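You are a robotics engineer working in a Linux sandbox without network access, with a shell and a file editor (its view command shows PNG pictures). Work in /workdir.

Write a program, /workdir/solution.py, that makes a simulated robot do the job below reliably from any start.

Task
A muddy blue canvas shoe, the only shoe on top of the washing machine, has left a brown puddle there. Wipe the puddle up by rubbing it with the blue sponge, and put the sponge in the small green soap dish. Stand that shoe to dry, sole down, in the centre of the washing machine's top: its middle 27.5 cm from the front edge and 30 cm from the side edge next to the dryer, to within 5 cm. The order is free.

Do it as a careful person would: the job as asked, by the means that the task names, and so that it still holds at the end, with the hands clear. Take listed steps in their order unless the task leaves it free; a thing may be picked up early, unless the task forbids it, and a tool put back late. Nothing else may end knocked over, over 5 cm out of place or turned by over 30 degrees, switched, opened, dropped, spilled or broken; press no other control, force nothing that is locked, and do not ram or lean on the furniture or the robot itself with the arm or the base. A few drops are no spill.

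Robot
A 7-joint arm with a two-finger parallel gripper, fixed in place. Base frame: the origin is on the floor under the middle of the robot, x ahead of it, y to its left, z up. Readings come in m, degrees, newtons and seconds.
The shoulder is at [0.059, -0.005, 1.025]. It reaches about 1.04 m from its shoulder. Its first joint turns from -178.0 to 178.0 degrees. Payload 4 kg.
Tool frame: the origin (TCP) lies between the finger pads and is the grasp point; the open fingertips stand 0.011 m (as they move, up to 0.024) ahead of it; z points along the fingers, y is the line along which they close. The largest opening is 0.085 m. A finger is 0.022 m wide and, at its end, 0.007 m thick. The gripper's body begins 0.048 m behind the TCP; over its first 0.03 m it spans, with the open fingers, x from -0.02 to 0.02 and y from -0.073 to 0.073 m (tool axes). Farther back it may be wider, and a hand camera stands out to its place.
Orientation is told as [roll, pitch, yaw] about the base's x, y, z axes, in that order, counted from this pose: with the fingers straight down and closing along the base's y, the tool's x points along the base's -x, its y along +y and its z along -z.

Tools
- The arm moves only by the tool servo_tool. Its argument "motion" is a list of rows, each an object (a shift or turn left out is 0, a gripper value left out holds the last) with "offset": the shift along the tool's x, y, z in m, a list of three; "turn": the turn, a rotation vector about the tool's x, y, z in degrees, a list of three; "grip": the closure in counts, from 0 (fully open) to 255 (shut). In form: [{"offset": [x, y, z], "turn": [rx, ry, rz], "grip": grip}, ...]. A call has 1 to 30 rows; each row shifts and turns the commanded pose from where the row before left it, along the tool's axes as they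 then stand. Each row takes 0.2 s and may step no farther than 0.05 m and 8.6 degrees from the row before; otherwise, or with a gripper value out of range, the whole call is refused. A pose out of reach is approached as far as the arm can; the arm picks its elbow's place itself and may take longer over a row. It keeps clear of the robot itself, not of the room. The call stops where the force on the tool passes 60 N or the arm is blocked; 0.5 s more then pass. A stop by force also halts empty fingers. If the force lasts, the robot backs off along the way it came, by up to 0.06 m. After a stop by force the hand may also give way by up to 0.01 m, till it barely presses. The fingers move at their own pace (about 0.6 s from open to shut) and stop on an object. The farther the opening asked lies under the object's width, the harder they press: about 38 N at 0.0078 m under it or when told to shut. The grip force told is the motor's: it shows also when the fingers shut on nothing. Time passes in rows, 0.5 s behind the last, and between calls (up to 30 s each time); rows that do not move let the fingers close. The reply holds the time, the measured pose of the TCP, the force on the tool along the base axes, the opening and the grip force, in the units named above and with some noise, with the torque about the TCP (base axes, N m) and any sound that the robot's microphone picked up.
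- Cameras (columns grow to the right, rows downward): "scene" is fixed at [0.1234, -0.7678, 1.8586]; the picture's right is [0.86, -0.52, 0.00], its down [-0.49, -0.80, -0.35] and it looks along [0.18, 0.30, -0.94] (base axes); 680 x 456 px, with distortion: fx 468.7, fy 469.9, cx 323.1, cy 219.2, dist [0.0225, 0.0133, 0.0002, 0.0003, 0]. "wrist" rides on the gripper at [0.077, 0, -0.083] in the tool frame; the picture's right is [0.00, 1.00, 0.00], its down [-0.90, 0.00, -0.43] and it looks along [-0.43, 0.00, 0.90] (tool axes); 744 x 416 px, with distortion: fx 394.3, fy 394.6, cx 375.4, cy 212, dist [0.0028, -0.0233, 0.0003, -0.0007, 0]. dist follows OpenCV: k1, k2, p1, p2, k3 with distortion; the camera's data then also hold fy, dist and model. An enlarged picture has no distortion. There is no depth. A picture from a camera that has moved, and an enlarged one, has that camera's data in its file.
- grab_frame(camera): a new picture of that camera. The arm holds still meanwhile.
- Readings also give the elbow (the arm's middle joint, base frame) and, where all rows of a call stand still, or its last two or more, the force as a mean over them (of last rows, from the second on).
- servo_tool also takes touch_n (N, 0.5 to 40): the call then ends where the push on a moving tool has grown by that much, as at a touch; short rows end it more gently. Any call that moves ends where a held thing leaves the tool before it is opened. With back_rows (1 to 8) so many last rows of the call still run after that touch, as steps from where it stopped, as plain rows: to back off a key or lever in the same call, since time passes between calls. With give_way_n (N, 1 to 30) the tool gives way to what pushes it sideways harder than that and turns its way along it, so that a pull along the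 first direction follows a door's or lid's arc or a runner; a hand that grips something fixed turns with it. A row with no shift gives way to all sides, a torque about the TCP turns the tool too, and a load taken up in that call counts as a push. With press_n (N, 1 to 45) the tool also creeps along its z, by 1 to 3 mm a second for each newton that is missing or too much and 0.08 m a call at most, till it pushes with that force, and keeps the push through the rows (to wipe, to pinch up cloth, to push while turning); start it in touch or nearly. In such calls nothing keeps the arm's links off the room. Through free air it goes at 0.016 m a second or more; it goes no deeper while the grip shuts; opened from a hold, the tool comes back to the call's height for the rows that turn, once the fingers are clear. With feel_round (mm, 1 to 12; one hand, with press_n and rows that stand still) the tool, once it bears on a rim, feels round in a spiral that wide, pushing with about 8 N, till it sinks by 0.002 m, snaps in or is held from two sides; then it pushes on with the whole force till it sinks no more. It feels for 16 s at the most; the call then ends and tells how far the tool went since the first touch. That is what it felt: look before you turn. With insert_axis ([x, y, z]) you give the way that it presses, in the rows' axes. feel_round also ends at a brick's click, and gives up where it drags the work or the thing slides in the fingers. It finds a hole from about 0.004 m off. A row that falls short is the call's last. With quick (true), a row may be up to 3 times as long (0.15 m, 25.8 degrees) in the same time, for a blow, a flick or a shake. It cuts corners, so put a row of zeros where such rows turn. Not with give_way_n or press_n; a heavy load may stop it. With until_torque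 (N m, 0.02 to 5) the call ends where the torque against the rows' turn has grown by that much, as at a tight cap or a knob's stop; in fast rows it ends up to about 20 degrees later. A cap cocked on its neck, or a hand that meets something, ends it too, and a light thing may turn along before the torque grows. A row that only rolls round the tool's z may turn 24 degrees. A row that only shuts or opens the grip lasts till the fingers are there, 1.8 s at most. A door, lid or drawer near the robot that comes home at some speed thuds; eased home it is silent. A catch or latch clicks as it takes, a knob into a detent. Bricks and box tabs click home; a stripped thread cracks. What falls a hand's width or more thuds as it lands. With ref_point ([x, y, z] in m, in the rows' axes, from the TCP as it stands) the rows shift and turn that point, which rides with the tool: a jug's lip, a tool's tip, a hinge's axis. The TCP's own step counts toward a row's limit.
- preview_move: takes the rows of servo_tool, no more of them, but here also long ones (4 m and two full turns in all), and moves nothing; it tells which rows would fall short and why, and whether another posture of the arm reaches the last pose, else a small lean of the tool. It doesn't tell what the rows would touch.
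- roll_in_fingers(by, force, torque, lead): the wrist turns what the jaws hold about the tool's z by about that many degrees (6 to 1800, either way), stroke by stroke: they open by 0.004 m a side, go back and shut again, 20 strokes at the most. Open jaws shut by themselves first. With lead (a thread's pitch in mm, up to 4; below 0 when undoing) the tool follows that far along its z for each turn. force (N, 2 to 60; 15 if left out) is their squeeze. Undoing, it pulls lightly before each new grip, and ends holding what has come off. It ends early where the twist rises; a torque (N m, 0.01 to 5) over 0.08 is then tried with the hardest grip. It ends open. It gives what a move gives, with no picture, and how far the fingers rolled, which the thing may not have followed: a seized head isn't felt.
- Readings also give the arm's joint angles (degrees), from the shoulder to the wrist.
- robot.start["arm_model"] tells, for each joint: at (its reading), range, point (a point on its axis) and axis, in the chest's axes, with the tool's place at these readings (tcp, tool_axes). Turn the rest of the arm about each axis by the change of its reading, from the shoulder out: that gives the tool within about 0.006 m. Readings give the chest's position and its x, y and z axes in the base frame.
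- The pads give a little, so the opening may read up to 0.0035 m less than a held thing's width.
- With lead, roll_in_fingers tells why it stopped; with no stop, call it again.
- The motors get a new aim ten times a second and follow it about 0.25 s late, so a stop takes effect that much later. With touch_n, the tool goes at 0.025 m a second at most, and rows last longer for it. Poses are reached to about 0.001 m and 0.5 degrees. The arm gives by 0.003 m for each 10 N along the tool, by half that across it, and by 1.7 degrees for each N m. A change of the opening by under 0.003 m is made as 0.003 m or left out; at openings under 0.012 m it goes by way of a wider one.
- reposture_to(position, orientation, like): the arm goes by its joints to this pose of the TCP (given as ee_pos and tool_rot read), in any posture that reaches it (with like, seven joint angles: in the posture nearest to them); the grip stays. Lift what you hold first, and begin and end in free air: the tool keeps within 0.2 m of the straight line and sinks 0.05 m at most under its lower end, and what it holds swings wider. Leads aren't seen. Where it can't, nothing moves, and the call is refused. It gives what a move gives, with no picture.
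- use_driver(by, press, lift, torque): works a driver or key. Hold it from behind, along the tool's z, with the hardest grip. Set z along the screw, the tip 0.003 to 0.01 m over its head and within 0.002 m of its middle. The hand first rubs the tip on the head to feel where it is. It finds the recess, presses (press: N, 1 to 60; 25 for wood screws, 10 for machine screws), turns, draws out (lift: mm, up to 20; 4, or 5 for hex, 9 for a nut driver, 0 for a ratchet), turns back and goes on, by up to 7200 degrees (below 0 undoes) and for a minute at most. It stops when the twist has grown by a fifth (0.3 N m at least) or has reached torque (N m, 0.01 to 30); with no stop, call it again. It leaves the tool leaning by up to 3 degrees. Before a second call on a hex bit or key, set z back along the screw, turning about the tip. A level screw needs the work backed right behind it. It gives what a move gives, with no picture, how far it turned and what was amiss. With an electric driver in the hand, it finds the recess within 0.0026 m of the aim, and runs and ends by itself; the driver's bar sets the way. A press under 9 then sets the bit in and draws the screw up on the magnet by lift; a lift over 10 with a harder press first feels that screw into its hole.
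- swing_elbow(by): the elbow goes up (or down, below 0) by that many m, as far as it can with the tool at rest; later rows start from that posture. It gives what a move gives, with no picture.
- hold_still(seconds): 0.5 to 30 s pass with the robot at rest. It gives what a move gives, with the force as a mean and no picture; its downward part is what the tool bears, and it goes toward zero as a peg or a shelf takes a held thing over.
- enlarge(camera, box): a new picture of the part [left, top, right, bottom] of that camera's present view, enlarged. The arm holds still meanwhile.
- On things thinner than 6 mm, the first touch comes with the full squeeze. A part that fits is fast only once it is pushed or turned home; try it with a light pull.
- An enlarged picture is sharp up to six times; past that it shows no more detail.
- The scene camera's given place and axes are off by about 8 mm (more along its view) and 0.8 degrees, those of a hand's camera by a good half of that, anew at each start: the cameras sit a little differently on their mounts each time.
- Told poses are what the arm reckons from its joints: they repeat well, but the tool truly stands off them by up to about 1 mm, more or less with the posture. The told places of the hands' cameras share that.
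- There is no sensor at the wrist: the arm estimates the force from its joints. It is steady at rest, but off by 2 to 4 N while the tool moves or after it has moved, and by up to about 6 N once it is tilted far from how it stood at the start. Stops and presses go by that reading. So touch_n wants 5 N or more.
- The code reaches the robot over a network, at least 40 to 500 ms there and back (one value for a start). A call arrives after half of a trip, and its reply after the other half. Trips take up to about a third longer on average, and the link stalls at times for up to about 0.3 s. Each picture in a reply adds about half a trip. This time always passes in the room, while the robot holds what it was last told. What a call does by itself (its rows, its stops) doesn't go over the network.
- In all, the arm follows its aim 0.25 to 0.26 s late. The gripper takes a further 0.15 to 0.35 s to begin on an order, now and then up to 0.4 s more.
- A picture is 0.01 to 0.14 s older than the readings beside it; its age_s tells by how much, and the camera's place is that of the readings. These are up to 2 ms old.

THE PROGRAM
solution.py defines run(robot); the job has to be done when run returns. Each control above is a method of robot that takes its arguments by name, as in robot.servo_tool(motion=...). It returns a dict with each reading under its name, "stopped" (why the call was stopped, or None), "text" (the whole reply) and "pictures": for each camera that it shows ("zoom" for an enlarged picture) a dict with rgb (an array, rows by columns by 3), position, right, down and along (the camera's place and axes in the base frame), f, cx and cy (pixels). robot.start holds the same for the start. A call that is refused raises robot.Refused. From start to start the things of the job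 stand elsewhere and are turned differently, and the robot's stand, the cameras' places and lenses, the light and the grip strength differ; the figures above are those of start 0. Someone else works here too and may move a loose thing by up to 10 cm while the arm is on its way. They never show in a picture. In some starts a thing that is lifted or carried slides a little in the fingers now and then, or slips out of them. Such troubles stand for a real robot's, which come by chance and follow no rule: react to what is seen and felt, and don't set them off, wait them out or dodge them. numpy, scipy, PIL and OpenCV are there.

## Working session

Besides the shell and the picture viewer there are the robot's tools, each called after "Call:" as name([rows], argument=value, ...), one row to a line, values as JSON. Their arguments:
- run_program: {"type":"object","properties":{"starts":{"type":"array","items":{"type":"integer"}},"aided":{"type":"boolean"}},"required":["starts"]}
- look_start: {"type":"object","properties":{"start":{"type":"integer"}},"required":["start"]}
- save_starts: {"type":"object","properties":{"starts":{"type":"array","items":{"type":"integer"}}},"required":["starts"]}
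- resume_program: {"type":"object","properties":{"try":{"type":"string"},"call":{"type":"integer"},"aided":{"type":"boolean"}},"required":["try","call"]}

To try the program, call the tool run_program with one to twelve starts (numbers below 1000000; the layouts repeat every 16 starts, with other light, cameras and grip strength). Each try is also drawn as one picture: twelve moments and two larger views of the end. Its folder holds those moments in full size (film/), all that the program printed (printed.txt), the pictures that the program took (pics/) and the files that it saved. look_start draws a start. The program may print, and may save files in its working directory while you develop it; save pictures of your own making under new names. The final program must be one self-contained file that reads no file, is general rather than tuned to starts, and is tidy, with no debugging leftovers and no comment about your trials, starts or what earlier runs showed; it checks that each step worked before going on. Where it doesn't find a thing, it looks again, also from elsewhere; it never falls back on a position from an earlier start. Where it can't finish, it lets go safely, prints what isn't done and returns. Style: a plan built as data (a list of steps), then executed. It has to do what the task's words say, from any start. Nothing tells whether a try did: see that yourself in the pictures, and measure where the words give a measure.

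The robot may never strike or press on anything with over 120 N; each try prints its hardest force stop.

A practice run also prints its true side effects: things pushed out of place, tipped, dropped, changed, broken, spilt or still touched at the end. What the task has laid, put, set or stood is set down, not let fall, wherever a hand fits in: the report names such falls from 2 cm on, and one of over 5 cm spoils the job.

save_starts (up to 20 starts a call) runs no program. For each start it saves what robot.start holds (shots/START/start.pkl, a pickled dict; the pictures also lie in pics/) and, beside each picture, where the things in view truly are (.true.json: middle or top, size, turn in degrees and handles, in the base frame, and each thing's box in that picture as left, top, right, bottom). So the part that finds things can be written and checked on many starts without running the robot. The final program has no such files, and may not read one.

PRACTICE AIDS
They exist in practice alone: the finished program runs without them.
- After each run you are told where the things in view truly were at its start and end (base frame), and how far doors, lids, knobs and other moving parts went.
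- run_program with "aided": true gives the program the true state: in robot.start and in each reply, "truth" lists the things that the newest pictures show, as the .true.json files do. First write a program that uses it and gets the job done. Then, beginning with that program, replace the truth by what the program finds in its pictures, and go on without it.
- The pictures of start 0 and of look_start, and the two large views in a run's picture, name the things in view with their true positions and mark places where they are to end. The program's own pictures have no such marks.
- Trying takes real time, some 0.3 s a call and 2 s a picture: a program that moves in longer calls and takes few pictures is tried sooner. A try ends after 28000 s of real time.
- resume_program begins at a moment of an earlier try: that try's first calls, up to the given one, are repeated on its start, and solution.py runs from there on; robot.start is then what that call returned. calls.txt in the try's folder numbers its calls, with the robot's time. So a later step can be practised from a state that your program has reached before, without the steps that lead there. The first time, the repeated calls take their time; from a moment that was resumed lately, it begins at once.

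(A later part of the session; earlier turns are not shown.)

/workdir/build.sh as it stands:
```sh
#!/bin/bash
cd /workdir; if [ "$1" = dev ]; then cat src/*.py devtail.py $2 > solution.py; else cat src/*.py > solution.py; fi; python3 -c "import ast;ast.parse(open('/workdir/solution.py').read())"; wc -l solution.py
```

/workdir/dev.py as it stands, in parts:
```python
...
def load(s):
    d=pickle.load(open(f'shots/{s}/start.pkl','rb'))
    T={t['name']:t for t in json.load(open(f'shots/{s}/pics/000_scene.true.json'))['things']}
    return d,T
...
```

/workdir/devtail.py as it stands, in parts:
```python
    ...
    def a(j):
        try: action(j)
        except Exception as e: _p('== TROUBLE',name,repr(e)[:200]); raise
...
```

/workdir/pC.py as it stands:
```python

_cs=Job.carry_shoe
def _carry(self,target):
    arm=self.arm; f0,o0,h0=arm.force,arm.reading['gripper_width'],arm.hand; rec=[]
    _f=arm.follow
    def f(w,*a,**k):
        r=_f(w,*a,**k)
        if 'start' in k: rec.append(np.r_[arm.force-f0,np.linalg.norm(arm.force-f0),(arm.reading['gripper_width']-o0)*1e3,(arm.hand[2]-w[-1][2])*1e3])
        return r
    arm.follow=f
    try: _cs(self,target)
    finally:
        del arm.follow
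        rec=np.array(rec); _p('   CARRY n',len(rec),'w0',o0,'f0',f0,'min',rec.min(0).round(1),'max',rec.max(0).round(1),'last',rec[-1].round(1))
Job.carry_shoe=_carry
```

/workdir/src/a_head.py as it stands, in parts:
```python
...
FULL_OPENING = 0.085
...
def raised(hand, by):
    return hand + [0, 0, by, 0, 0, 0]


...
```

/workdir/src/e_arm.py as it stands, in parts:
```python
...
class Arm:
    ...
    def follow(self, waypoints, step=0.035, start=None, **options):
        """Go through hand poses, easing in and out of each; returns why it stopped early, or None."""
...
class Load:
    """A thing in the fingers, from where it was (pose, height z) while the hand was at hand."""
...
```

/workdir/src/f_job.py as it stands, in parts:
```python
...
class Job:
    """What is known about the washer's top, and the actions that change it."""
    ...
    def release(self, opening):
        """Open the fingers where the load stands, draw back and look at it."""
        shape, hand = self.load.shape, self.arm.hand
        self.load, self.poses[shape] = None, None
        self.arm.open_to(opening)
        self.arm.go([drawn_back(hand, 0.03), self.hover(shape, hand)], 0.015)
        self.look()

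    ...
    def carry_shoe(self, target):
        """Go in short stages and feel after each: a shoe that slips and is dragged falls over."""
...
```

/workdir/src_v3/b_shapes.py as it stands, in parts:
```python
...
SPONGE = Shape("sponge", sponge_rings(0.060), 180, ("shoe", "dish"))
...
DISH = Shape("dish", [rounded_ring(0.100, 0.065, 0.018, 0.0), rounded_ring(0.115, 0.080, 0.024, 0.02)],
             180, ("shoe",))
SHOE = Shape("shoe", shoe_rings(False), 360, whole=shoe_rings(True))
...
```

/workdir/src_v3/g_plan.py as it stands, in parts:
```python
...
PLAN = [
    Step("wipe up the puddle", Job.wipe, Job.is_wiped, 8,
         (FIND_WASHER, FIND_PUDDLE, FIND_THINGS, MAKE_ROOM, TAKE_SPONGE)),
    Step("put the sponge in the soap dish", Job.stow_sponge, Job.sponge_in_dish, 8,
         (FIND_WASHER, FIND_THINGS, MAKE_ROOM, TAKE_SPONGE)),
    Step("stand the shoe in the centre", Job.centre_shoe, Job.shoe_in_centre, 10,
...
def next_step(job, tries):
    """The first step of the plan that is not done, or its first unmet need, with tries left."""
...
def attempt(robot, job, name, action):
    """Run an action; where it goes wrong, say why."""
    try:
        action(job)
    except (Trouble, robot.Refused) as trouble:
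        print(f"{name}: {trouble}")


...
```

Call:
run_program(starts=[5009,411,128,5016,5017,5018,5019,5020])

```text
start 5009: the program ran to its end; ended at 172 s after 91 calls; force stops 0; side effects: none; picture: runs/026_start5009/film.png
truly, at the start (base frame, m): blue sponge middle [0.262, -0.643, 0.865]; soap dish middle [0.51, -0.426, 0.86], turned -173.0 degrees; canvas shoe middle [0.128, -0.665, 0.897], turned 135.0 degrees; washer top top [0.35, -0.59, 0.85], turned -135.0 degrees; washer soap drawer middle [0.341, -0.319, 0.77], slid to 0.0 (shut 0.0, open 0.2); laundry door middle [0.426, 0.123, 1.051], slid to 0.89 (shut 0.0, open 0.895); washer program dial middle [0.149, -0.382, 0.776], turned to -0.0 degrees (shut 0.0, open 315.0)
truly, at the end (base frame, m): blue sponge middle [0.508, -0.427, 0.869]; soap dish middle [0.51, -0.426, 0.86], turned -173.0 degrees; canvas shoe middle [0.351, -0.588, 0.897], turned 133.0 degrees; washer program dial middle [0.149, -0.382, 0.776], turned to -0.0 degrees (shut 0.0, open 315.0); washer soap drawer middle [0.341, -0.319, 0.77], slid to 0.0 (shut 0.0, open 0.2); stain remover middle [0.436, -0.685, 1.385], turned -135.0 degrees; stain remover middle [0.491, -0.628, 1.385], turned -134.0 degrees
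truly, parts that move: washer soap drawer slides from 0 (shut) to 200 (open) mm: 0 at the start, 0 to 0 on the way, 0 at the end; laundry door slides from 0 (shut) to 895 (open) mm: 890 at the start, 890 to 890 on the way, 890 at the end; washer program dial turns from 0 (shut) to 315 (open) degrees: -0 at the start, -0 to -0 on the way, -0 at the end; dryer water tank slides from 0 (shut) to 200 (open) mm: 0 at the start, 0 to 0 on the way, 0 at the end
done

start 411: the program ran to its end; ended at 165 s after 88 calls; force stops 0; side effects: none; picture: runs/026_start411/film.png
truly, at the start (base frame, m): blue sponge middle [0.226, -0.679, 0.865]; soap dish middle [0.327, -0.537, 0.86], turned 71.0 degrees; canvas shoe middle [0.076, -0.713, 0.897], turned 123.0 degrees; washer top top [0.315, -0.626, 0.85], turned -135.0 degrees; washer program dial middle [0.114, -0.418, 0.776], turned to -0.0 degrees (shut 0.0, open 315.0); washer soap drawer middle [0.306, -0.355, 0.77], slid to 0.0 (shut 0.0, open 0.2); washer power button middle [0.01, -0.533, 0.76], slid to -0.0 (shut 0.0, open 0.002)
truly, at the end (base frame, m): blue sponge middle [0.328, -0.535, 0.869]; soap dish middle [0.327, -0.537, 0.86], turned 71.0 degrees; canvas shoe middle [0.302, -0.641, 0.897], turned 171.0 degrees; washer top top [0.315, -0.626, 0.85], turned -135.0 degrees; washer program dial middle [0.114, -0.418, 0.776], turned to -0.0 degrees (shut 0.0, open 315.0); washer soap drawer middle [0.306, -0.355, 0.77], slid to 0.0 (shut 0.0, open 0.2); stain remover middle [0.401, -0.72, 1.385], turned -135.0 degrees; stain remover middle [0.456, -0.663, 1.385], turned -134.0 degrees; spray starch middle [0.352, -0.779, 1.393], turned -131.0 degrees
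truly, parts that move: washer program dial turns from 0 (shut) to 315 (open) degrees: -0 at the start, -0 to -0 on the way, -0 at the end; washer soap drawer slides from 0 (shut) to 200 (open) mm: 0 at the start, 0 to 0 on the way, 0 at the end; washer power button slides from 0 (shut) to 2 (open) mm: -0 at the start, -0 to -0 on the way, -0 at the end; dryer water tank slides from 0 (shut) to 200 (open) mm: 0 at the start, 0 to 0 on the way, 0 at the end
done

start 128: the program ran to its end; ended at 200 s after 90 calls; force stops 0; side effects: none; picture: runs/026_start128/film.png
truly, at the start (base frame, m): blue sponge middle [0.262, -0.714, 0.865]; soap dish middle [0.526, -0.597, 0.86], turned 108.0 degrees; canvas shoe middle [0.128, -0.735, 0.897], turned 135.0 degrees; washer top top [0.35, -0.661, 0.85], turned -135.0 degrees; washer program dial middle [0.149, -0.453, 0.776], turned to -0.0 degrees (shut 0.0, open 315.0); washer power button middle [0.045, -0.568, 0.76], slid to -0.0 (shut 0.0, open 0.002); washer start button middle [-0.029, -0.643, 0.76], slid to -0.0 (shut 0.0, open 0.002)
truly, at the end (base frame, m): blue sponge middle [0.523, -0.595, 0.869]; soap dish middle [0.526, -0.596, 0.86], turned 108.0 degrees; canvas shoe middle [0.346, -0.664, 0.897], turned 133.0 degrees; washer program dial middle [0.149, -0.453, 0.776], turned to -0.0 degrees (shut 0.0, open 315.0); washer soap drawer middle [0.341, -0.39, 0.77], slid to 0.0 (shut 0.0, open 0.2); stain remover middle [0.436, -0.756, 1.385], turned -135.0 degrees; stain remover middle [0.491, -0.698, 1.385], turned -134.0 degrees
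truly, parts that move: washer program dial turns from 0 (shut) to 315 (open) degrees: -0 at the start, -0 to -0 on the way, -0 at the end; washer power button slides from 0 (shut) to 2 (open) mm: -0 at the start, -0 to -0 on the way, -0 at the end; washer start button slides from 0 (shut) to 2 (open) mm: -0 at the start, -0 to -0 on the way, -0 at the end; washer soap drawer slides from 0 (shut) to 200 (open) mm: 0 at the start, 0 to 0 on the way, 0 at the end; dryer water tank slides from 0 (shut) to 200 (open) mm: 0 at the start, 0 to 0 on the way, 0 at the end
done

start 5016: the program ran to its end; ended at 163 s after 90 calls; force stops 0; side effects: none; picture: runs/026_start5016/film.png
truly, at the start (base frame, m): blue sponge middle [0.226, -0.679, 0.865]; soap dish middle [0.389, -0.577, 0.86], turned -116.0 degrees; canvas shoe middle [0.092, -0.7, 0.897], turned 135.0 degrees; washer top top [0.315, -0.626, 0.85], turned -135.0 degrees; washer soap drawer middle [0.306, -0.355, 0.77], slid to 0.0 (shut 0.0, open 0.2); laundry door middle [0.391, 0.087, 1.051], slid to 0.89 (shut 0.0, open 0.895); wool wash middle [0.585, -0.538, 1.395], turned -135.0 degrees
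truly, at the end (base frame, m): blue sponge middle [0.388, -0.574, 0.869]; soap dish middle [0.389, -0.577, 0.86], turned -116.0 degrees; canvas shoe middle [0.298, -0.635, 0.897], turned 131.0 degrees; washer program dial middle [0.114, -0.418, 0.776], turned to -0.0 degrees (shut 0.0, open 315.0); washer soap drawer middle [0.306, -0.355, 0.77], slid to 0.0 (shut 0.0, open 0.2); stain remover middle [0.401, -0.72, 1.385], turned -135.0 degrees; stain remover middle [0.456, -0.663, 1.385], turned -134.0 degrees; spray starch middle [0.352, -0.779, 1.393], turned -131.0 degrees
truly, parts that move: washer soap drawer slides from 0 (shut) to 200 (open) mm: 0 at the start, 0 to 0 on the way, 0 at the end; laundry door slides from 0 (shut) to 895 (open) mm: 890 at the start, 890 to 890 on the way, 890 at the end; washer program dial turns from 0 (shut) to 315 (open) degrees: -0 at the start, -0 to -0 on the way, -0 at the end; dryer water tank slides from 0 (shut) to 200 (open) mm: 0 at the start, 0 to 0 on the way, 0 at the end
done

start 5017: the program ran to its end; ended at 189 s after 90 calls; force stops 0; side effects: none; picture: runs/026_start5017/film.png
truly, at the start (base frame, m): blue sponge middle [0.227, -0.679, 0.865]; soap dish middle [0.37, -0.344, 0.86], turned 81.0 degrees; canvas shoe middle [0.092, -0.7, 0.897], turned 135.0 degrees; washer top top [0.315, -0.626, 0.85], turned -135.0 degrees; washer soap drawer middle [0.306, -0.355, 0.77], slid to 0.0 (shut 0.0, open 0.2); washer program dial middle [0.114, -0.418, 0.776], turned to -0.0 degrees (shut 0.0, open 315.0)
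truly, at the end (base frame, m): blue sponge middle [0.369, -0.342, 0.869]; soap dish middle [0.37, -0.344, 0.86], turned 81.0 degrees; canvas shoe middle [0.318, -0.622, 0.897], turned 133.0 degrees; washer program dial middle [0.114, -0.418, 0.776], turned to -0.0 degrees (shut 0.0, open 315.0); washer soap drawer middle [0.306, -0.355, 0.77], slid to 0.0 (shut 0.0, open 0.2)
truly, parts that move: washer soap drawer slides from 0 (shut) to 200 (open) mm: 0 at the start, 0 to 0 on the way, 0 at the end; washer program dial turns from 0 (shut) to 315 (open) degrees: -0 at the start, -0 to -0 on the way, -0 at the end; laundry door slides from 0 (shut) to 895 (open) mm: 890 at the start, 890 to 890 on the way, 890 at the end
done

start 5018: the program ran to its end; ended at 165 s after 90 calls; force stops 0; side effects: none; picture: runs/026_start5018/film.png
truly, at the start (base frame, m): blue sponge middle [0.227, -0.679, 0.865]; soap dish middle [0.355, -0.479, 0.86], turned -24.0 degrees; canvas shoe middle [0.092, -0.7, 0.897], turned 135.0 degrees; washer top top [0.315, -0.626, 0.85], turned -135.0 degrees; laundry door middle [0.391, 0.087, 1.051], slid to 0.89 (shut 0.0, open 0.895); washer soap drawer middle [0.306, -0.355, 0.77], slid to 0.0 (shut 0.0, open 0.2)
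truly, at the end (base frame, m): blue sponge middle [0.352, -0.477, 0.869]; soap dish middle [0.353, -0.479, 0.86], turned -25.0 degrees; canvas shoe middle [0.317, -0.626, 0.897], turned 133.0 degrees; washer program dial middle [0.114, -0.418, 0.776], turned to -0.0 degrees (shut 0.0, open 315.0); washer soap drawer middle [0.306, -0.355, 0.77], slid to 0.0 (shut 0.0, open 0.2)
truly, parts that move: laundry door slides from 0 (shut) to 895 (open) mm: 890 at the start, 890 to 890 on the way, 890 at the end; washer soap drawer slides from 0 (shut) to 200 (open) mm: 0 at the start, 0 to 0 on the way, 0 at the end; washer program dial turns from 0 (shut) to 315 (open) degrees: -0 at the start, -0 to -0 on the way, -0 at the end; dryer water tank slides from 0 (shut) to 200 (open) mm: 0 at the start, 0 to 0 on the way, 0 at the end
done

start 5019: the program ran to its end; ended at 176 s after 91 calls; force stops 0; side effects: none; picture: runs/026_start5019/film.png
truly, at the start (base frame, m): blue sponge middle [0.226, -0.679, 0.865]; soap dish middle [0.327, -0.537, 0.86], turned 71.0 degrees; canvas shoe middle [0.076, -0.713, 0.897], turned 123.0 degrees; washer top top [0.315, -0.626, 0.85], turned -135.0 degrees; washer soap drawer middle [0.306, -0.355, 0.77], slid to 0.0 (shut 0.0, open 0.2); washer program dial middle [0.114, -0.418, 0.776], turned to -0.0 degrees (shut 0.0, open 315.0); laundry door middle [0.391, 0.087, 1.051], slid to 0.89 (shut 0.0, open 0.895)
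truly, at the end (base frame, m): blue sponge middle [0.327, -0.534, 0.869]; soap dish middle [0.327, -0.537, 0.86], turned 71.0 degrees; canvas shoe middle [0.306, -0.638, 0.897], turned 168.0 degrees; washer program dial middle [0.114, -0.418, 0.776], turned to -0.0 degrees (shut 0.0, open 315.0); washer soap drawer middle [0.306, -0.355, 0.77], slid to 0.0 (shut 0.0, open 0.2)
truly, parts that move: washer soap drawer slides from 0 (shut) to 200 (open) mm: 0 at the start, 0 to 0 on the way, 0 at the end; washer program dial turns from 0 (shut) to 315 (open) degrees: -0 at the start, -0 to -0 on the way, -0 at the end; laundry door slides from 0 (shut) to 895 (open) mm: 890 at the start, 890 to 890 on the way, 890 at the end; dryer water tank slides from 0 (shut) to 200 (open) mm: 0 at the start, 0 to 0 on the way, 0 at the end
done

start 5020: the program ran to its end; ended at 173 s after 90 calls; force stops 0; side effects: none; picture: runs/026_start5020/film.png
truly, at the start (base frame, m): blue sponge middle [0.227, -0.679, 0.865]; soap dish middle [0.447, -0.607, 0.86], turned 141.0 degrees; canvas shoe middle [0.092, -0.7, 0.897], turned 135.0 degrees; washer top top [0.315, -0.626, 0.85], turned -135.0 degrees; washer power button middle [0.01, -0.533, 0.76], slid to -0.0 (shut 0.0, open 0.002); washer program dial middle [0.114, -0.418, 0.776], turned to -0.0 degrees (shut 0.0, open 315.0); washer start button middle [-0.064, -0.607, 0.76], slid to -0.0 (shut 0.0, open 0.002)
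truly, at the end (base frame, m): blue sponge middle [0.445, -0.605, 0.869]; soap dish middle [0.447, -0.606, 0.86], turned 141.0 degrees; canvas shoe middle [0.321, -0.619, 0.897], turned 133.0 degrees; washer program dial middle [0.114, -0.418, 0.776], turned to -0.0 degrees (shut 0.0, open 315.0); washer soap drawer middle [0.306, -0.355, 0.77], slid to 0.0 (shut 0.0, open 0.2); stain remover middle [0.401, -0.72, 1.385], turned -135.0 degrees; stain remover middle [0.456, -0.663, 1.385], turned -134.0 degrees
truly, parts that move: washer power button slides from 0 (shut) to 2 (open) mm: -0 at the start, -0 to -0 on the way, -0 at the end; washer program dial turns from 0 (shut) to 315 (open) degrees: -0 at the start, -0 to -0 on the way, -0 at the end; washer start button slides from 0 (shut) to 2 (open) mm: -0 at the start, -0 to -0 on the way, -0 at the end; washer soap drawer slides from 0 (shut) to 200 (open) mm: 0 at the start, 0 to 0 on the way, 0 at the end; dryer water tank slides from 0 (shut) to 200 (open) mm: 0 at the start, 0 to 0 on the way, 0 at the end
done
```

```bash
cd /workdir && grep CARRY runs/026_*/log.txt | cut -c9-; grep -A22 "move 1 255" runs/026_start5009/log.txt | cut -c1-150
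```

```text
_start128/log.txt:   CARRY n 16 w0 0.0348 f0 [-0.9  1.7 -3.8] min [-2.1 -3.9 -0.3  1.   0.  -0.3] max [ 0.5 -0.3  2.6  4.4  0.   1.8] last [-1.9 -1.4  0.5  2.4  0.   1.8]
_start411/log.txt:   CARRY n 11 w0 0.0367 f0 [ 0.   0.5 -2.5] min [-1.2 -0.8 -1.3  0.5 -2.4 -1.3] max [ 0.6  0.6  0.4  1.5  0.  -0.2] last [ 0.1  0.  -1.1  1.1 -2.  -0.7]
_start5009/log.txt:   CARRY n 16 w0 0.0357 f0 [ 1.3  1.1 -3.2] min [-2.1 -0.8 -0.5  1.   0.  -0.2] max [0.2 1.2 2.  2.3 0.  1.2] last [-1.1  0.4  2.   2.3  0.   1. ]
_start5016/log.txt:   CARRY n 15 w0 0.0348 f0 [-0.2 -0.8 -4.1] min [-1.8 -2.3 -0.3  0.7 -0.5 -0.1] max [1.  0.9 1.9 3.  0.  1.3] last [-0.1 -2.3  1.9  3.   0.   0.5]
_start5017/log.txt:   CARRY n 16 w0 0.0344 f0 [-0.6 -0.2 -4.2] min [-1.8 -1.8 -0.4  0.6 -0.5 -1. ] max [-0.2  0.2  2.1  2.8  0.   0.4] last [-1.2  0.1  0.7  1.4 -0.5 -0.3]
_start5018/log.txt:   CARRY n 16 w0 0.0349 f0 [ 1.6  0.4 -3.6] min [-2.6 -1.5  0.8  1.2  0.  -0.4] max [0.2 1.4 2.8 3.6 0.  0.5] last [-1.9 -0.6  0.9  2.2  0.   0.5]
_start5019/log.txt:   CARRY n 10 w0 0.0341 f0 [ 0.2 -0.3 -5.9] min [-1.1 -2.5  0.4  0.6 -1.3 -0.6] max [0.9 0.3 3.3 3.4 0.  0.8] last [ 0.6 -0.7  1.4  1.7 -1.3 -0.1]
_start5020/log.txt:   CARRY n 16 w0 0.0372 f0 [ 1.   1.3 -3.3] min [-2.5 -2.6 -1.   0.9  0.  -0.5] max [ 0.2 -0.6  0.8  3.4  0.   1. ] last [-2.3 -2.2  0.8  3.3  0.   0.7]
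63   move 1 255 t 136.3 [ 0.207 -0.091  0.059 88.864 20.402 -0.75 ] F [2.1, 2.7, 6.4] w 0.0411 24.1 q [-87, 46, 6, 66, -22, 54, 56]  
64   move 4  t 137.7 [ 0.207 -0.092  0.075 88.903 20.5   -0.375] F [1.3, 1.1, -3.2] w 0.0357 30.1 q [-87, 45, 6, 65, -22, 57, 55]  
65   move 3  t 138.9 [ 0.194 -0.086  0.076 88.94  20.    -0.282] F [-0.8, 1.4, -3.3] w 0.0357 30.7 q [-86, 45, 6, 66, -21, 57, 53]  
66   move 3  t 140.2 [ 0.181 -0.079  0.076 88.905 20.1   -0.376] F [-0.5, 0.7, -2.0] w 0.0357 30.3 q [-84, 44, 6, 67, -21, 56, 52]  
67   move 3  t 141.4 [ 0.169 -0.072  0.075 88.94  20.    -0.282] F [0.6, 1.9, -3.2] w 0.0357 30.3 q [-83, 44, 6, 68, -21, 55, 51]  
68   move 3  t 142.6 [ 0.155 -0.065  0.075 88.906 20.    -0.376] F [1.5, 1.8, -1.9] w 0.0357 30.0 q [-81, 43, 6, 69, -21, 54, 50]  
69   move 3  t 143.8 [ 0.143 -0.06   0.076 88.94  20.    -0.282] F [1.3, 2.3, -3.1] w 0.0357 30.5 q [-80, 43, 6, 69, -21, 54, 48]  
70   move 3  t 145.0 [ 0.13  -0.053  0.076 88.94  20.    -0.282] F [0.2, 1.9, -3.4] w 0.0357 30.5 q [-78, 42, 7, 70, -20, 53, 47]  
71   move 3  t 146.2 [ 0.118 -0.046  0.075 88.84  20.    -0.282] F [-0.7, 0.3, -2.3] w 0.0357 30.4 q [-77, 42, 7, 71, -20, 52, 46]  
72   move 3  t 147.4 [ 0.105 -0.04   0.075 88.84  20.    -0.282] F [0.2, 1.7, -2.3] w 0.0357 30.5 q [-75, 42, 7, 71, -20, 52, 44]  
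73   move 3  t 148.6 [ 0.091 -0.033  0.075 88.94  20.    -0.282] F [0.1, 1.0, -3.7] w 0.0357 30.5 q [-74, 42, 7, 72, -20, 51, 43]  
74   move 3  t 149.9 [ 0.078 -0.026  0.075 88.908 20.1   -0.094] F [1.5, 1.8, -1.4] w 0.0357 30.5 q [-72, 42, 7, 72, -20, 51, 42]  
75   move 3  t 151.1 [ 0.066 -0.02   0.076 88.943 20.1    0.   ] F [1.1, 1.6, -1.5] w 0.0357 29.9 q [-71, 41, 8, 72, -19, 51, 40]  
76   move 3  t 152.3 [ 0.053 -0.014  0.076 88.877 20.1    0.094] F [-0.2, 1.0, -2.9] w 0.0357 30.3 q [-69, 41, 8, 72, -19, 50, 39]  
77   move 3  t 153.5 [ 0.04  -0.007  0.075 88.877 20.     0.094] F [0.6, 1.6, -2.6] w 0.0357 30.4 q [-67, 41, 8, 72, -19, 50, 37]  
78   move 3  t 154.7 [ 0.027 -0.     0.075 88.876 19.6    0.094] F [-0.5, 1.1, -2.1] w 0.0357 30.1 q [-66, 42, 9, 72, -18, 51, 35]  
79   move 3  t 155.9 [ 0.014  0.006  0.075 88.876 19.7    0.094] F [0.0, 1.4, -1.4] w 0.0357 30.4 q [-64, 42, 9, 72, -18, 50, 34]  
80   move 3  t 157.1 [ 0.001  0.013  0.076 88.876 19.7    0.094] F [0.2, 1.5, -1.2] w 0.0357 30.3 q [-62, 42, 9, 71, -18, 50, 32]  
   CARRY n 16 w0 0.0357 f0 [ 1.3  1.1 -3.2] min [-2.1 -0.8 -0.5  1.   0.  -0.2] max [0.2 1.2 2.  2.3 0.  1.2] last [-1.1  0.4  2.   2.3  0.   1. ]
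81   move 7  t 159.1 [-0.     0.013  0.06  88.809 19.6   -0.094] F [1.4, 2.9, 4.7] w 0.0357 30.6 q [-62, 43, 9, 73, -18, 48, 32]  
82   move 1 0 t 161.0 [ 0.     0.013  0.06  88.742 19.6   -0.283] F [0.1, 2.6, 2.3] w 0.0852 0.1 q [-62, 42, 9, 73, -18, 48, 32]  
83   move 12  t 164.0 [ 0.    -0.029  0.169 88.712 20.2    0.188] F [1.7, 1.9, 0.3] w 0.0852 0.1 q [-63, 32, 10, 72, -16, 59, 31]  
84   pic wrist
```

```bash
cd /workdir && cat pB.py; grep -E "washer \[|look" runs/026_start5009/log.txt | tail -8; grep "washer \[" runs/026_start5009/log.txt; ls shots | head -30; python - <<'EOF'
import pickle
s=pickle.load(open('/workdir/shots/1/start.pkl','rb'))
print(s['arm_model'], s['chest position'])
EOF
```

```text
_cnt=Counter()
_bs=Job.best_strokes
def _bs2(self,load):
    p,m=_bs(self,load)
    if _cnt['insp']==0: p=[p[0],(p[0]+p[1])/2]
    return p,m
Job.best_strokes=_bs2
_ip=Job.inspect_puddle
def _ip2(self,*v):
    _cnt['insp']+=1; _ip(self,*v)
    if self.load is None and not _cnt['rev']: _cnt['rev']=1; self.stain=self.puddle[:60]
Job.inspect_puddle=_ip2
_fw=find_washer
def find_washer(p,*a):
    _cnt['fw']+=1
    return None if _cnt['fw']==1 else _fw(p,*a)
object.__setattr__(MAKE_ROOM,'done',lambda j: _cnt['aside']>0 and Job.shoe_leaves_room(j))
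def _aside(j): _cnt['aside']+=1; Job.move_shoe_aside(j)
object.__setattr__(MAKE_ROOM,'action',_aside)
_tr=Job.travel
def _tr2(self,target,step=0.035):
    if self.load is not None:
        n=self.load.shape.name; _cnt[n]+=1
        if (n,_cnt[n]) in (('sponge',8),('shoe',2)):
            h=self.arm.hand; _tr(self,h+(target-h)*.5,step); _p('== DEV DROP',n); self.arm.open_to(.085); raise Trouble('dev drop')
    _tr(self,target,step)
Job.travel=_tr2
     look  dish [ -0.23    0.001 143.003] shoe [  0.203  -0.104 269.305]
     look  sponge [ -0.231   0.001 144.035] dish [ -0.232   0.001 143.179] shoe [  0.203  -0.104 269.305]
     look  sponge [ -0.231   0.001 144.035] dish [ -0.232   0.001 143.179] shoe [  0.206  -0.104 268.805]
     look  sponge [ -0.228   0.002 143.266] dish [ -0.232   0.001 143.179] shoe [ -0.005   0.002 266.333]
== draw back and look the work over
     look  sponge None dish [ -0.234   0.003 140.827] shoe None
     look  sponge [ -0.231   0.002 138.958] dish [  -0.232    0.002 -218.132] shoe [ -0.005   0.001 266.742]
     look  sponge [ -0.231   0.002 138.958] dish [  -0.232    0.002 -218.132] shoe [ -0.005   0.001 266.742]
   washer [   0.3468   -0.5896 -134.5427] scene [   0.353    -0.5747 -135.5427] shift [-0.0039 -0.003  -0.0047]
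0
1
10
11
12
13
14
15
16
17
18
19
2
20
21
22
23
24
25
26
27
28
29
3
30
31
32
33
34
35
{'at': [-24.3, 13.66, 22.78, 75.34, -5.24, 92.02, -133.72], 'range': [[-175.0, 175.0], [-126.0, 126.0], [-175.0, 175.0], [2.0, 145.0], [-175.0, 175.0], [-117.0, 117.0], [-175.0, 175.0]], 'point': [[0.06, 0.0, -0.1284], [0.0578, -0.0049, 0.0], [0.1004, -0.0311, 0.2044], [0.1503, -0.0472, 0.4083], [0.2988, -0.1935, 0.4151], [0.372, -0.2699, 0.4188], [0.3721, -0.2698, 0.2514]], 'axis': [[0.0, 0.0, 1.0], [0.4115, 0.9114, 0.0], [-0.2152, 0.0971, -0.9717], [0.7224, 0.6855, -0.0914], [-0.6903, 0.7227, -0.0353], [0.7232, 0.6907, -0.0002], [0.0001, 0.0002, 1.0]], 'slides': [False, False, False, False, False, False, False], 'tcp': [0.3721, -0.2698, 0.1093], 'tool_axes': [[-1.0, 0.0006, 0.0001], [0.0006, 1.0, -0.0002], [-0.0001, -0.0002, -1.0]]} [0.0001, 0.0002, 1.0248]
```

```bash
cd /workdir && cat > pD.py <<'EOF'

_run=run
def run(robot):
    robot.start['arm_model']={'point':[[0.06, 0.0, -0.1284], [0.0578, -0.0049, 0.0], [0.1004, -0.0311, 0.2044], [0.1503, -0.0472, 0.4083], [0.2988, -0.1935, 0.4151], [0.372, -0.2699, 0.4188], [0.3721, -0.2698, 0.2514]],'tcp':[0.3721, -0.2698, 0.1093]}
    job=Job(robot); a=job.arm
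    a.washer=np.array([0.3468,-0.5896,-134.5427]); job.scene_washer=np.array([0.353,-0.5747,-135.5427]); a.camera_shift=np.array([-0.0039,-0.003,-0.0047]); job.washer_found=True
    job.poses={SPONGE:np.array([-0.231,0.001,144.]),DISH:np.array([-0.232,0.001,143.2]),SHOE:np.array([0.206,-0.104,268.8])}
    job.puddle=np.array([[0.12+x,-0.15+y] for x in np.arange(-.02,.02,.002) for y in np.arange(-.02,.02,.002)])
    h=a.hand; job.load=Load(SHOE,raised(h,-0.016),job.poses[SHOE],0.0)
    t=h.copy(); t[:2]=[0,0.012]
    def go(j):
        j.carry_shoe(t); a.follow([raised(t,-0.019)],0.004,touch_n=9); j.release(FULL_OPENING)
    attempt(robot,job,'carry',go)
    tries=Counter()
    while (step := next_step(job, tries)) is not None:
        tries[step] += 1
        attempt(robot, job, step.name, step.action)
    print([step.name for step in PLAN if not step.done(job)])
EOF
cat pC.py pD.py > pE.py; ./build.sh dev pE.py
```

```text
1399 solution.py
```

Call:
resume_program(try="runs/023_start5009", call=64)

```text
start 5009: the program ran to its end; ended at 224 s after 64 calls; force stops 0; side effects: none; picture: runs/027_start5009/film.png
truly, at the start (base frame, m): blue sponge middle [0.262, -0.643, 0.865]; soap dish middle [0.51, -0.426, 0.86], turned -173.0 degrees; canvas shoe middle [0.128, -0.665, 0.897], turned 135.0 degrees; washer top top [0.35, -0.59, 0.85], turned -135.0 degrees; washer soap drawer middle [0.341, -0.319, 0.77], slid to 0.0 (shut 0.0, open 0.2); laundry door middle [0.426, 0.123, 1.051], slid to 0.89 (shut 0.0, open 0.895); washer program dial middle [0.149, -0.382, 0.776], turned to -0.0 degrees (shut 0.0, open 315.0)
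truly, at the end (base frame, m): blue sponge middle [0.508, -0.427, 0.869]; soap dish middle [0.51, -0.426, 0.86], turned -173.0 degrees; canvas shoe middle [0.353, -0.584, 0.897], turned 132.0 degrees; washer program dial middle [0.149, -0.382, 0.776], turned to -0.0 degrees (shut 0.0, open 315.0); washer soap drawer middle [0.341, -0.319, 0.77], slid to 0.0 (shut 0.0, open 0.2); stain remover middle [0.436, -0.685, 1.385], turned -135.0 degrees; stain remover middle [0.491, -0.628, 1.385], turned -134.0 degrees
truly, parts that move: washer soap drawer slides from 0 (shut) to 200 (open) mm: 0 at the start, 0 to 0 on the way, 0 at the end; laundry door slides from 0 (shut) to 895 (open) mm: 890 at the start, 890 to 890 on the way, 890 at the end; washer program dial turns from 0 (shut) to 315 (open) degrees: -0 at the start, -0 to -0 on the way, -0 at the end; dryer water tank slides from 0 (shut) to 200 (open) mm: 0 at the start, 0 to 0 on the way, 0 at the end
[]
```

```bash
cd /workdir && cut -c1-170 runs/027_start5009/log.txt | head -70
```

```text
== carry
1   move 3  t 139.3 [ 0.193 -0.085  0.075 88.481 20.2    0.375] F [-0.2, 0.8, -2.5] w 0.0345 31.4 q [-86, 45, 6, 65, -22, 57, 53]  
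2   move 3  t 140.5 [ 0.18  -0.078  0.075 88.481 20.2    0.375] F [-0.6, 1.9, -2.5] w 0.0345 30.3 q [-84, 44, 6, 66, -21, 56, 52]  
3   move 3  t 141.7 [ 0.167 -0.073  0.075 88.481 20.2    0.375] F [0.0, 2.4, -2.8] w 0.0345 30.6 q [-83, 44, 6, 68, -21, 55, 51]  
4   move 3  t 142.9 [ 0.154 -0.067  0.075 88.481 20.2    0.375] F [1.3, 2.0, -1.7] w 0.0345 30.1 q [-82, 43, 6, 69, -21, 54, 50]  
5   move 3  t 144.1 [ 0.142 -0.059  0.076 88.481 20.2    0.375] F [-0.1, 1.2, -2.0] w 0.0345 30.8 q [-80, 43, 6, 69, -21, 54, 48]  
6   move 3  t 145.3 [ 0.129 -0.053  0.076 88.481 20.2    0.375] F [0.6, 0.7, -3.5] w 0.0345 30.8 q [-79, 42, 6, 70, -21, 53, 47]  
7   move 3  t 146.5 [ 0.116 -0.046  0.076 88.481 20.2    0.375] F [-0.6, 1.9, -2.0] w 0.0345 30.0 q [-77, 42, 6, 71, -20, 52, 46]  
8   move 3  t 147.7 [ 0.103 -0.04   0.075 88.481 20.2    0.375] F [-0.5, 1.4, -2.8] w 0.0345 31.0 q [-76, 42, 7, 71, -20, 52, 44]  
9   move 3  t 148.9 [ 0.091 -0.034  0.075 88.481 20.2    0.375] F [0.6, 0.8, -3.0] w 0.0345 30.8 q [-74, 42, 7, 72, -20, 51, 43]  
10   move 3  t 150.2 [ 0.078 -0.027  0.075 88.481 20.2    0.375] F [0.1, 0.8, -1.5] w 0.0345 30.4 q [-72, 41, 7, 72, -20, 51, 41]  
11   move 3  t 151.4 [ 0.065 -0.021  0.075 88.481 20.2    0.375] F [0.6, 1.3, -1.7] w 0.0345 30.6 q [-71, 41, 7, 72, -20, 50, 40]  
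12   move 3  t 152.6 [ 0.052 -0.015  0.076 88.481 20.2    0.375] F [-0.3, 1.3, -2.5] w 0.0345 30.3 q [-69, 41, 8, 73, -19, 50, 38]  
13   move 3  t 153.8 [ 0.04  -0.008  0.076 88.481 20.2    0.375] F [0.7, 1.6, -2.5] w 0.0345 30.4 q [-68, 41, 8, 73, -19, 50, 37]  
14   move 3  t 155.0 [ 0.027 -0.002  0.076 88.481 20.2    0.375] F [0.5, 2.4, -2.5] w 0.0345 30.1 q [-66, 41, 8, 73, -19, 50, 35]  
15   move 3  t 156.2 [ 0.013  0.005  0.076 88.481 20.2    0.375] F [0.1, 1.8, -1.2] w 0.0345 30.4 q [-64, 41, 8, 73, -18, 49, 34]  
16   move 3  t 157.4 [ 0.001  0.011  0.076 88.481 20.2    0.375] F [-0.3, 2.4, -2.8] w 0.0345 30.4 q [-63, 41, 9, 72, -18, 49, 32]  
   CARRY n 16 w0 0.0348 f0 [ 1.7  1.8 -2.4] min [-2.3 -1.1 -1.1  0.8 -0.3 -0.3] max [-0.4  0.6  1.2  2.3 -0.3  0.8] last [-2.   0.6 -0.4  2.1 -0.3  0.5]
17   move 7  t 159.2 [-0.     0.012  0.068 88.674 20.2   -0.188] F [2.5, 1.5, -0.3] w 0.0345 30.2 q [-62, 42, 9, 73, -18, 48, 32] stopped in row 6: the force on the tool 
18   move 1 0 t 160.6 [ 0.     0.011  0.068 88.675 19.8   -0.188] F [0.4, 1.4, 0.8] w 0.0852 0.1 q [-62, 42, 9, 73, -18, 48, 32]  
19   move 12  t 163.6 [-0.001 -0.03   0.181 88.674 20.2   -0.188] F [2.2, 1.5, -0.1] w 0.0852 0.1 q [-63, 31, 10, 70, -16, 61, 31]  
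20   pic wrist
     look  sponge [ -0.229   0.002 142.564] dish [ -0.24    0.012 146.2  ] shoe [ -0.009  -0.001 266.307]
   cpu 0.3
== pick up the sponge
  -- reach_for
  -- let_go
21   move 13  t 167.2 [ -0.217  -0.009   0.147 142.843  10.3     0.   ] F [0.4, 0.1, 1.0] w 0.0852 0.0 q [-51, 40, -3, 59, -7, 76, 58]  
22   move 1 33 t 168.4 [ -0.216  -0.009   0.147 142.861  10.3     0.098] F [0.4, 0.3, 1.3] w 0.0744 0.0 q [-51, 40, -3, 60, -7, 76, 58]  
23   pic wrist
     look  sponge [ -0.232   0.001 141.647] dish [  -0.231    0.002 -217.692] shoe [ -0.009  -0.001 266.307]
24   move 10  t 171.8 [ -0.221  -0.008   0.093 141.368  14.9     0.097] F [0.1, 0.9, 1.7] w 0.0744 0.0 q [-53, 40, -5, 70, -11, 62, 61]  
25   pic wrist
       cmp sponge 0.97 1.0 
26   move 9  t 174.8 [ -0.229  -0.001   0.042 141.817  15.     -0.097] F [-0.7, 2.0, 0.4] w 0.0744 0.0 q [-53, 43, -5, 73, -11, 56, 62]  
27   pic wrist
       cmp sponge 0.98 0.94 
28   move 1 126 t 177.2 [ -0.229  -0.001   0.045 141.811  15.301  -0.482] F [-0.5, 1.9, 3.8] w 0.0441 5.0 q [-53, 43, -5, 73, -11, 55, 62]  
29   move 4  t 178.6 [ -0.23   -0.001   0.063 141.838  15.1    -0.386] F [1.4, 1.0, 0.3] w 0.0435 2.9 q [-52, 42, -5, 72, -11, 58, 61]  
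30   pic wrist
     held True [-0.0068 -0.0003  0.0451] 0.3 0.96 
  -- let_go
31   move 3  t 180.1 [ -0.229  -0.002   0.078 141.838  15.2    -0.386] F [0.6, 1.5, 0.6] w 0.0435 3.1 q [-53, 41, -5, 71, -10, 60, 61]  
32   move 11  t 183.0 [ -0.116   0.037   0.077 141.769  15.      0.097] F [0.5, 1.2, 0.1] w 0.0435 3.1 q [-62, 50, -5, 53, -11, 71, 69]  
33   move 12  t 186.0 [ -0.116   0.036   0.044 141.796  15.4     0.193] F [0.3, 0.4, 2.4] w 0.0435 4.1 q [-62, 52, -5, 56, -11, 67, 70]  
34   move 1 33 t 187.2 [ -0.116   0.037   0.043 141.796  15.4     0.193] F [0.9, 1.1, 0.7] w 0.0747 0.1 q [-62, 52, -5, 56, -11, 66, 70]  
35   move 10  t 189.8 [ -0.099   0.024   0.146 141.796  15.4     0.193] F [-0.6, 0.8, 0.5] w 0.0747 0.1 q [-64, 47, -5, 47, -11, 81, 69]  
36   pic wrist
       cmp shoe 0.92 0.46 
     look  sponge [ -0.119   0.038 141.585] dish [  -0.232    0.004 -218.692] shoe [ -0.009  -0.001 266.307]
   cpu 0.9
== pick up the sponge
  -- reach_for
  -- let_go
37   move 2  t 191.4 [ -0.094   0.017   0.135 141.443  20.      0.   ] F [0.1, 0.5, 0.6] w 0.0747 0.0 q [-68, 45, -7, 54, -14, 74, 73]  
38   move 1 33 t 192.2 [ -0.094   0.017   0.134 141.443  20.      0.   ] F [0.2, 0.5, 0.6] w 0.0747 0.2 q [-68, 45, -7, 54, -14, 74, 73]  
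39   pic wrist
       cmp shoe 0.93 0.35 
     look  sponge [ -0.118   0.037 142.112] dish [  -0.231    0.003 -219.192] shoe [ -0.009  -0.001 266.307]
40   move 9  t 195.4 [ -0.103   0.025   0.083 142.377  20.      0.094] F [-0.5, 1.2, 0.5] w 0.0747 0.0 q [-67, 48, -8, 58, -14, 68, 75]  
41   pic wrist
       cmp sponge 0.97 1.0 
42   move 9  t 198.8 [ -0.115   0.034   0.035 142.074  20.1    -0.188] F [0.4, 0.9, 0.2] w 0.0747 0.1 q [-66, 51, -8, 61, -14, 61, 75]  
43   pic wrist
       cmp sponge 0.98 0.9 
44   move 1 126 t 200.7 [ -0.114   0.035   0.037 142.069  20.301  -0.469] F [-0.4, 0.5, 3.3] w 0.0435 5.1 q [-66, 50, -8, 62, -14, 61, 75]  
45   move 4  t 202.1 [ -0.114   0.034   0.055 142.105  20.2    -0.375] F [-0.2, 0.9, -0.5] w 0.0435 3.9 q [-66, 50, -8, 60, -14, 63, 74]  
46   pic wrist
     held True [-0.0072  0.0014  0.0424] 2.0 0.96 
   cpu 0.6
```

```bash
cd /workdir && ls; ls runs | head -20; grep -h "move 1 255" runs/0[12]*/log.txt | awk '{for(i=1;i<=NF;i++) if($i=="w") printf "%s/%s ", $(i+1), $(i+2)}' | fold -w 200
```

```text
base.txt
build.sh
col.py
data.pkl
dev.py
devtail.py
ed.py
ex.py
fing.py
fitshoe.py
lib_head.py
mk.py
mont.py
pA.py
pB.py
pC.py
pD.py
pE.py
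pics
runs
shelf.py
shelf2.py
shots
solution.py
solution_final_candidate.py
src
src_v1
src_v2
src_v3
start0
summ.sh
t1.py
t10.py
t2.py
t3.py
t4.py
t5.py
t6.py
t7.py
t8.py
t9.py
tab.py
002_start7
003_start2
004_start3
005_start3
006_start3
006_start7
007_start0
007_start1
007_start10
007_start11
007_start12
007_start2
007_start4
007_start5
007_start6
007_start7
007_start8
007_start9
011_start0
012_start113
0.0388/29.7 0.0406/29.2 0.0348/34.7 0.0425/17.8 0.0445/18.1 0.0446/17.8 0.0456/20.8 0.0361/35.6 0.0397/29.1 0.0432/17.8 0.0385/23.1 0.0416/27.9 0.0398/30.2 0.0423/30.8 0.046/19.1 0.0403/27.2 0.0407/22
.2 0.0371/33.3 0.0384/31.0 0.0397/23.8 0.0365/32.0 0.0371/33.5 0.0371/33.8 0.042/31.0 0.0384/29.4 0.0401/31.0 0.0374/24.8 0.0385/29.7 0.0421/23.4 0.0428/22.8 0.0424/22.0 0.0408/24.1 0.0403/24.5 0.042/
27.3 0.0358/37.9 0.0373/32.5 0.0443/18.4 0.0376/30.5 0.0425/28.8 0.04/27.1 0.0343/36.3 0.0429/20.2 0.0403/28.8 0.0351/34.7 0.0428/18.2 0.0397/23.9 0.0429/20.3 0.0429/16.0 0.0413/28.0 0.0372/34.7 0.041
2/23.5 0.0403/26.0 0.0332/40.8 0.036/35.0 0.038/32.1 0.0371/34.8 0.0389/32.5 0.0379/31.6 0.0396/27.8 0.0389/21.9 0.0399/23.9 0.0357/28.3 0.04/8.1 0.0421/25.9 0.0382/29.9 0.0365/34.0 0.0403/32.8 0.0365
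/32.0 0.0403/7.4 0.0377/30.0 0.0413/25.7 0.0371/34.0 0.0388/32.3 0.0374/41.0 0.0419/15.7 0.0445/15.8 0.0454/16.6 0.0432/18.9 0.0441/19.5 0.0383/21.1 0.0454/17.8 0.0451/17.7 0.0464/17.5 0.0364/36.0 0.0
403/28.7 0.0392/34.5 0.0435/15.6 0.0464/16.3 0.0445/15.6 0.0446/17.8 0.0396/20.2 0.0364/34.7 0.0343/39.5 0.0446/17.3 0.0372/33.5 0.038/32.2 0.0432/17.0 0.0415/24.4 0.0376/31.6 0.0452/17.0 0.034/36.3 0
.0363/41.8 0.036/38.5 0.0364/30.0 0.0371/31.1 0.0382/33.1 0.0371/38.4 0.036/38.5 0.0364/38.8 0.0442/16.7 0.0451/15.9 0.0454/16.7 0.0428/23.5 0.0405/25.6 0.0415/24.2 0.0368/34.9 0.0371/31.4 0.0411/24.1
 0.0408/27.4 0.0355/32.5 0.0412/27.8 0.0356/32.0 0.0445/17.2 
```

```bash
cd /workdir && for d in runs/00[1-5]*; do echo "## $d"; head -c 1500 $d/printed.txt | head -12 | cut -c1-200; done | head -120
```

```text
## runs/002_start7
## runs/003_start2
['stopped', 'text', 'time_s', 'ee_pos', 'tool_rot', 'contact_force', 'wrist_torque', 'gripper_width', 'finger_force', 'joint angles', 'elbow', 'chest position', 'chest axes', 'truth', 'pictures', 'arm
[{'name': 'blue sponge', 'centre': [0.262, -0.643, 0.865], 'corners': [[0.317, -0.656, 0.863], [0.249, -0.588, 0.867], [0.207, -0.631, 0.867], [0.274, -0.699, 0.867]], 'top_z': 0.88}, {'name': 'soap d
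## runs/004_start3
 err [ 0.0001  0.0002 -0.0002] 0.3 t 2.6 p [-0.0002 -0.3     1.1198] F [1.7, 1.6, 1.2] T [-0.24, 0.23, 0.03] w 0.0853 0.1 q [-82.5, 14.1, 2.4, 76.5, -0.7, 89.7, -30.1] el [-0.2  -0.54  1.43]  
 err [-0.0004  0.0004  0.0013] 0.6 t 5.5 p [-0.     -0.2506  1.1013] F [0.1, 0.9, 1.2] T [0.1, 0.18, 0.05] w 0.0853 0.1 q [-93.9, 6.3, -1.6, 95.1, -20.3, 62.1, 54.3] el [-0.22 -0.6   1.44]  
 err [ 0.0002 -0.     -0.0004] 0.2 t 8.2 p [-0.0001 -0.1998  1.0496] F [1.0, 1.2, 0.5] T [0.45, 0.16, -0.24] w 0.0853 0.1 q [-116.2, 18.7, -9.5, 130.3, -101.8, 56.2, 148.0] el [-0.13 -0.59  1.42]  
 err [ 0.0002 -0.0004  0.0002] 0.1 t 10.0 p [ 0.0001 -0.1496  1.0502] F [0.4, 0.0, 1.5] T [0.55, 0.3, -0.17] w 0.0853 0.1 q [-101.3, 42.2, 2.3, 132.9, -122.5, 93.7, 174.9] el [-0.02 -0.47  1.34]  
 err [-0.0122 -0.0132  0.0096] 1.7 t 11.6 p [-0.082  -0.1493  1.0096] F [0.7, 0.6, 1.0] T [0.49, 0.24, -0.28] w 0.0853 0.1 q [-77.9, 53.0, 27.4, 138.4, -121.2, 117.3, 175.2] el [-0.07 -0.34  1.27]  
 err [-0.0006 -0.0004  0.    ] 0.3 t 15.0 p [ 0.0007 -0.2502  1.1   ] F [0.4, -0.3, 1.3] T [0.32, 0.2, -0.04] w 0.0853 0.0 q [-53.3, 7.4, 45.3, 95.9, -27.5, 65.3, 61.1] el [-0.25 -0.57  1.44]  
 err [-0.0004  0.0002  0.0012] 0.2 t 17.6 p [ 0.2002 -0.1504  1.0612] F [0.4, 0.9, 0.5] T [0.14, 0.21, -0.01] w 0.0853 0.1 q [-81.6, 41.0, 39.9, 55.4, -48.4, 81.7, 69.8] el [-0.09 -0.4   1.34]  
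 err [ 0.0009 -0.0012 -0.0011] 0.2 t 19.9 p [ 0.2002 -0.2485  0.9989] F [1.0, 1.4, 0.9] T [0.2, 0.28, -0.24] w 0.0853 0.2 q [-108.5, 
## runs/005_start3
 err [ 0.0001  0.0002 -0.0002] 0.3 t 2.6 p [-0.0002 -0.3     1.1198] F [1.7, 1.6, 1.2] T [-0.24, 0.23, 0.03] w 0.0853 0.1 q [-82.5, 14.1, 2.4, 76.5, -0.7, 89.7, -30.1] el [-0.2  -0.54  1.43]  
 err [-0.0007 -0.001   0.0021] 0.4 t 5.4 p [ 0.1012 -0.0998  1.0021] F [0.3, 0.0, 1.0] T [0.17, 0.09, 0.01] w 0.0853 0.1 q [-94.1, 36.9, -15.3, 67.2, -3.4, 60.7, 39.4] el [-0.07 -0.46  1.36]  
grip 30 t 6.8 p [ 0.101  -0.1002  1.0014] F [-0.2, 0.1, 0.5] T [0.11, 0.1, 0.06] w 0.0753 0.1 q [-94.1, 36.9, -15.3, 67.4, -3.4, 60.5, 39.3] el [-0.07 -0.46  1.36]  
 err [ 0.0005 -0.0004  0.0002] 0.1 t 7.9 p [ 0.1    -0.0494  0.9502] F [0.8, 0.3, 0.6] T [0.1, 0.23, -0.03] w 0.0753 0.0 q [-90.0, 44.7, -15.5, 62.3, -0.7, 57.6, 35.8] el [-0.05 -0.42  1.32]  
 err [ 0.0006 -0.0002  0.0002] 0.1 t 9.7 p [ 0.0997 -0.0294  0.8832] F [0.7, 0.2, 2.4] T [0.27, 0.24, 0.11] w 0.0753 0.1 q [-88.4, 50.5, -14.6, 63.6, -0.4, 50.5, 36.0] el [-0.04 -0.39  1.29]  
    blue sponge [ 0.0997 -0.0247  0.865 ] {'top_z': 0.88} [[0.069, 0.023, 0.863], [0.069, -0.074, 0.867], [0.13, -0.074, 0.867], [0.13, 0.023, 0.867]]
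grip 70 t 11.3 p [ 0.0999 -0.0298  0.8836] F [0.5, 0.3, 2.7] T [0.25, 0.17, 0.07] w 0.0605 1.8 q [-88.4, 50.4, -14.6, 63.6, -0.4, 50.5, 35.9] el [-0.04 -0.39  1.29]  
grip 85 t 12.3 p [ 0.0999 -0.0299  0.8836] F [0.5, 0.8, 3.3] T [0.17, 0.18, 0.04] w 0.0555 3.0 q [-88.4, 50.4, -14.6, 63.7, -0.4, 50.4, 36.0] el [-0.04 -0.39  1.29]  
grip 100 t 14.0 p [ 0.0999 -0.0298  0.8841] F [-0.8, 1.2, 3.1] T [0.12, 0.05,head: cannot open 'runs/002_start7/printed.txt' for reading: No such file or directory
```

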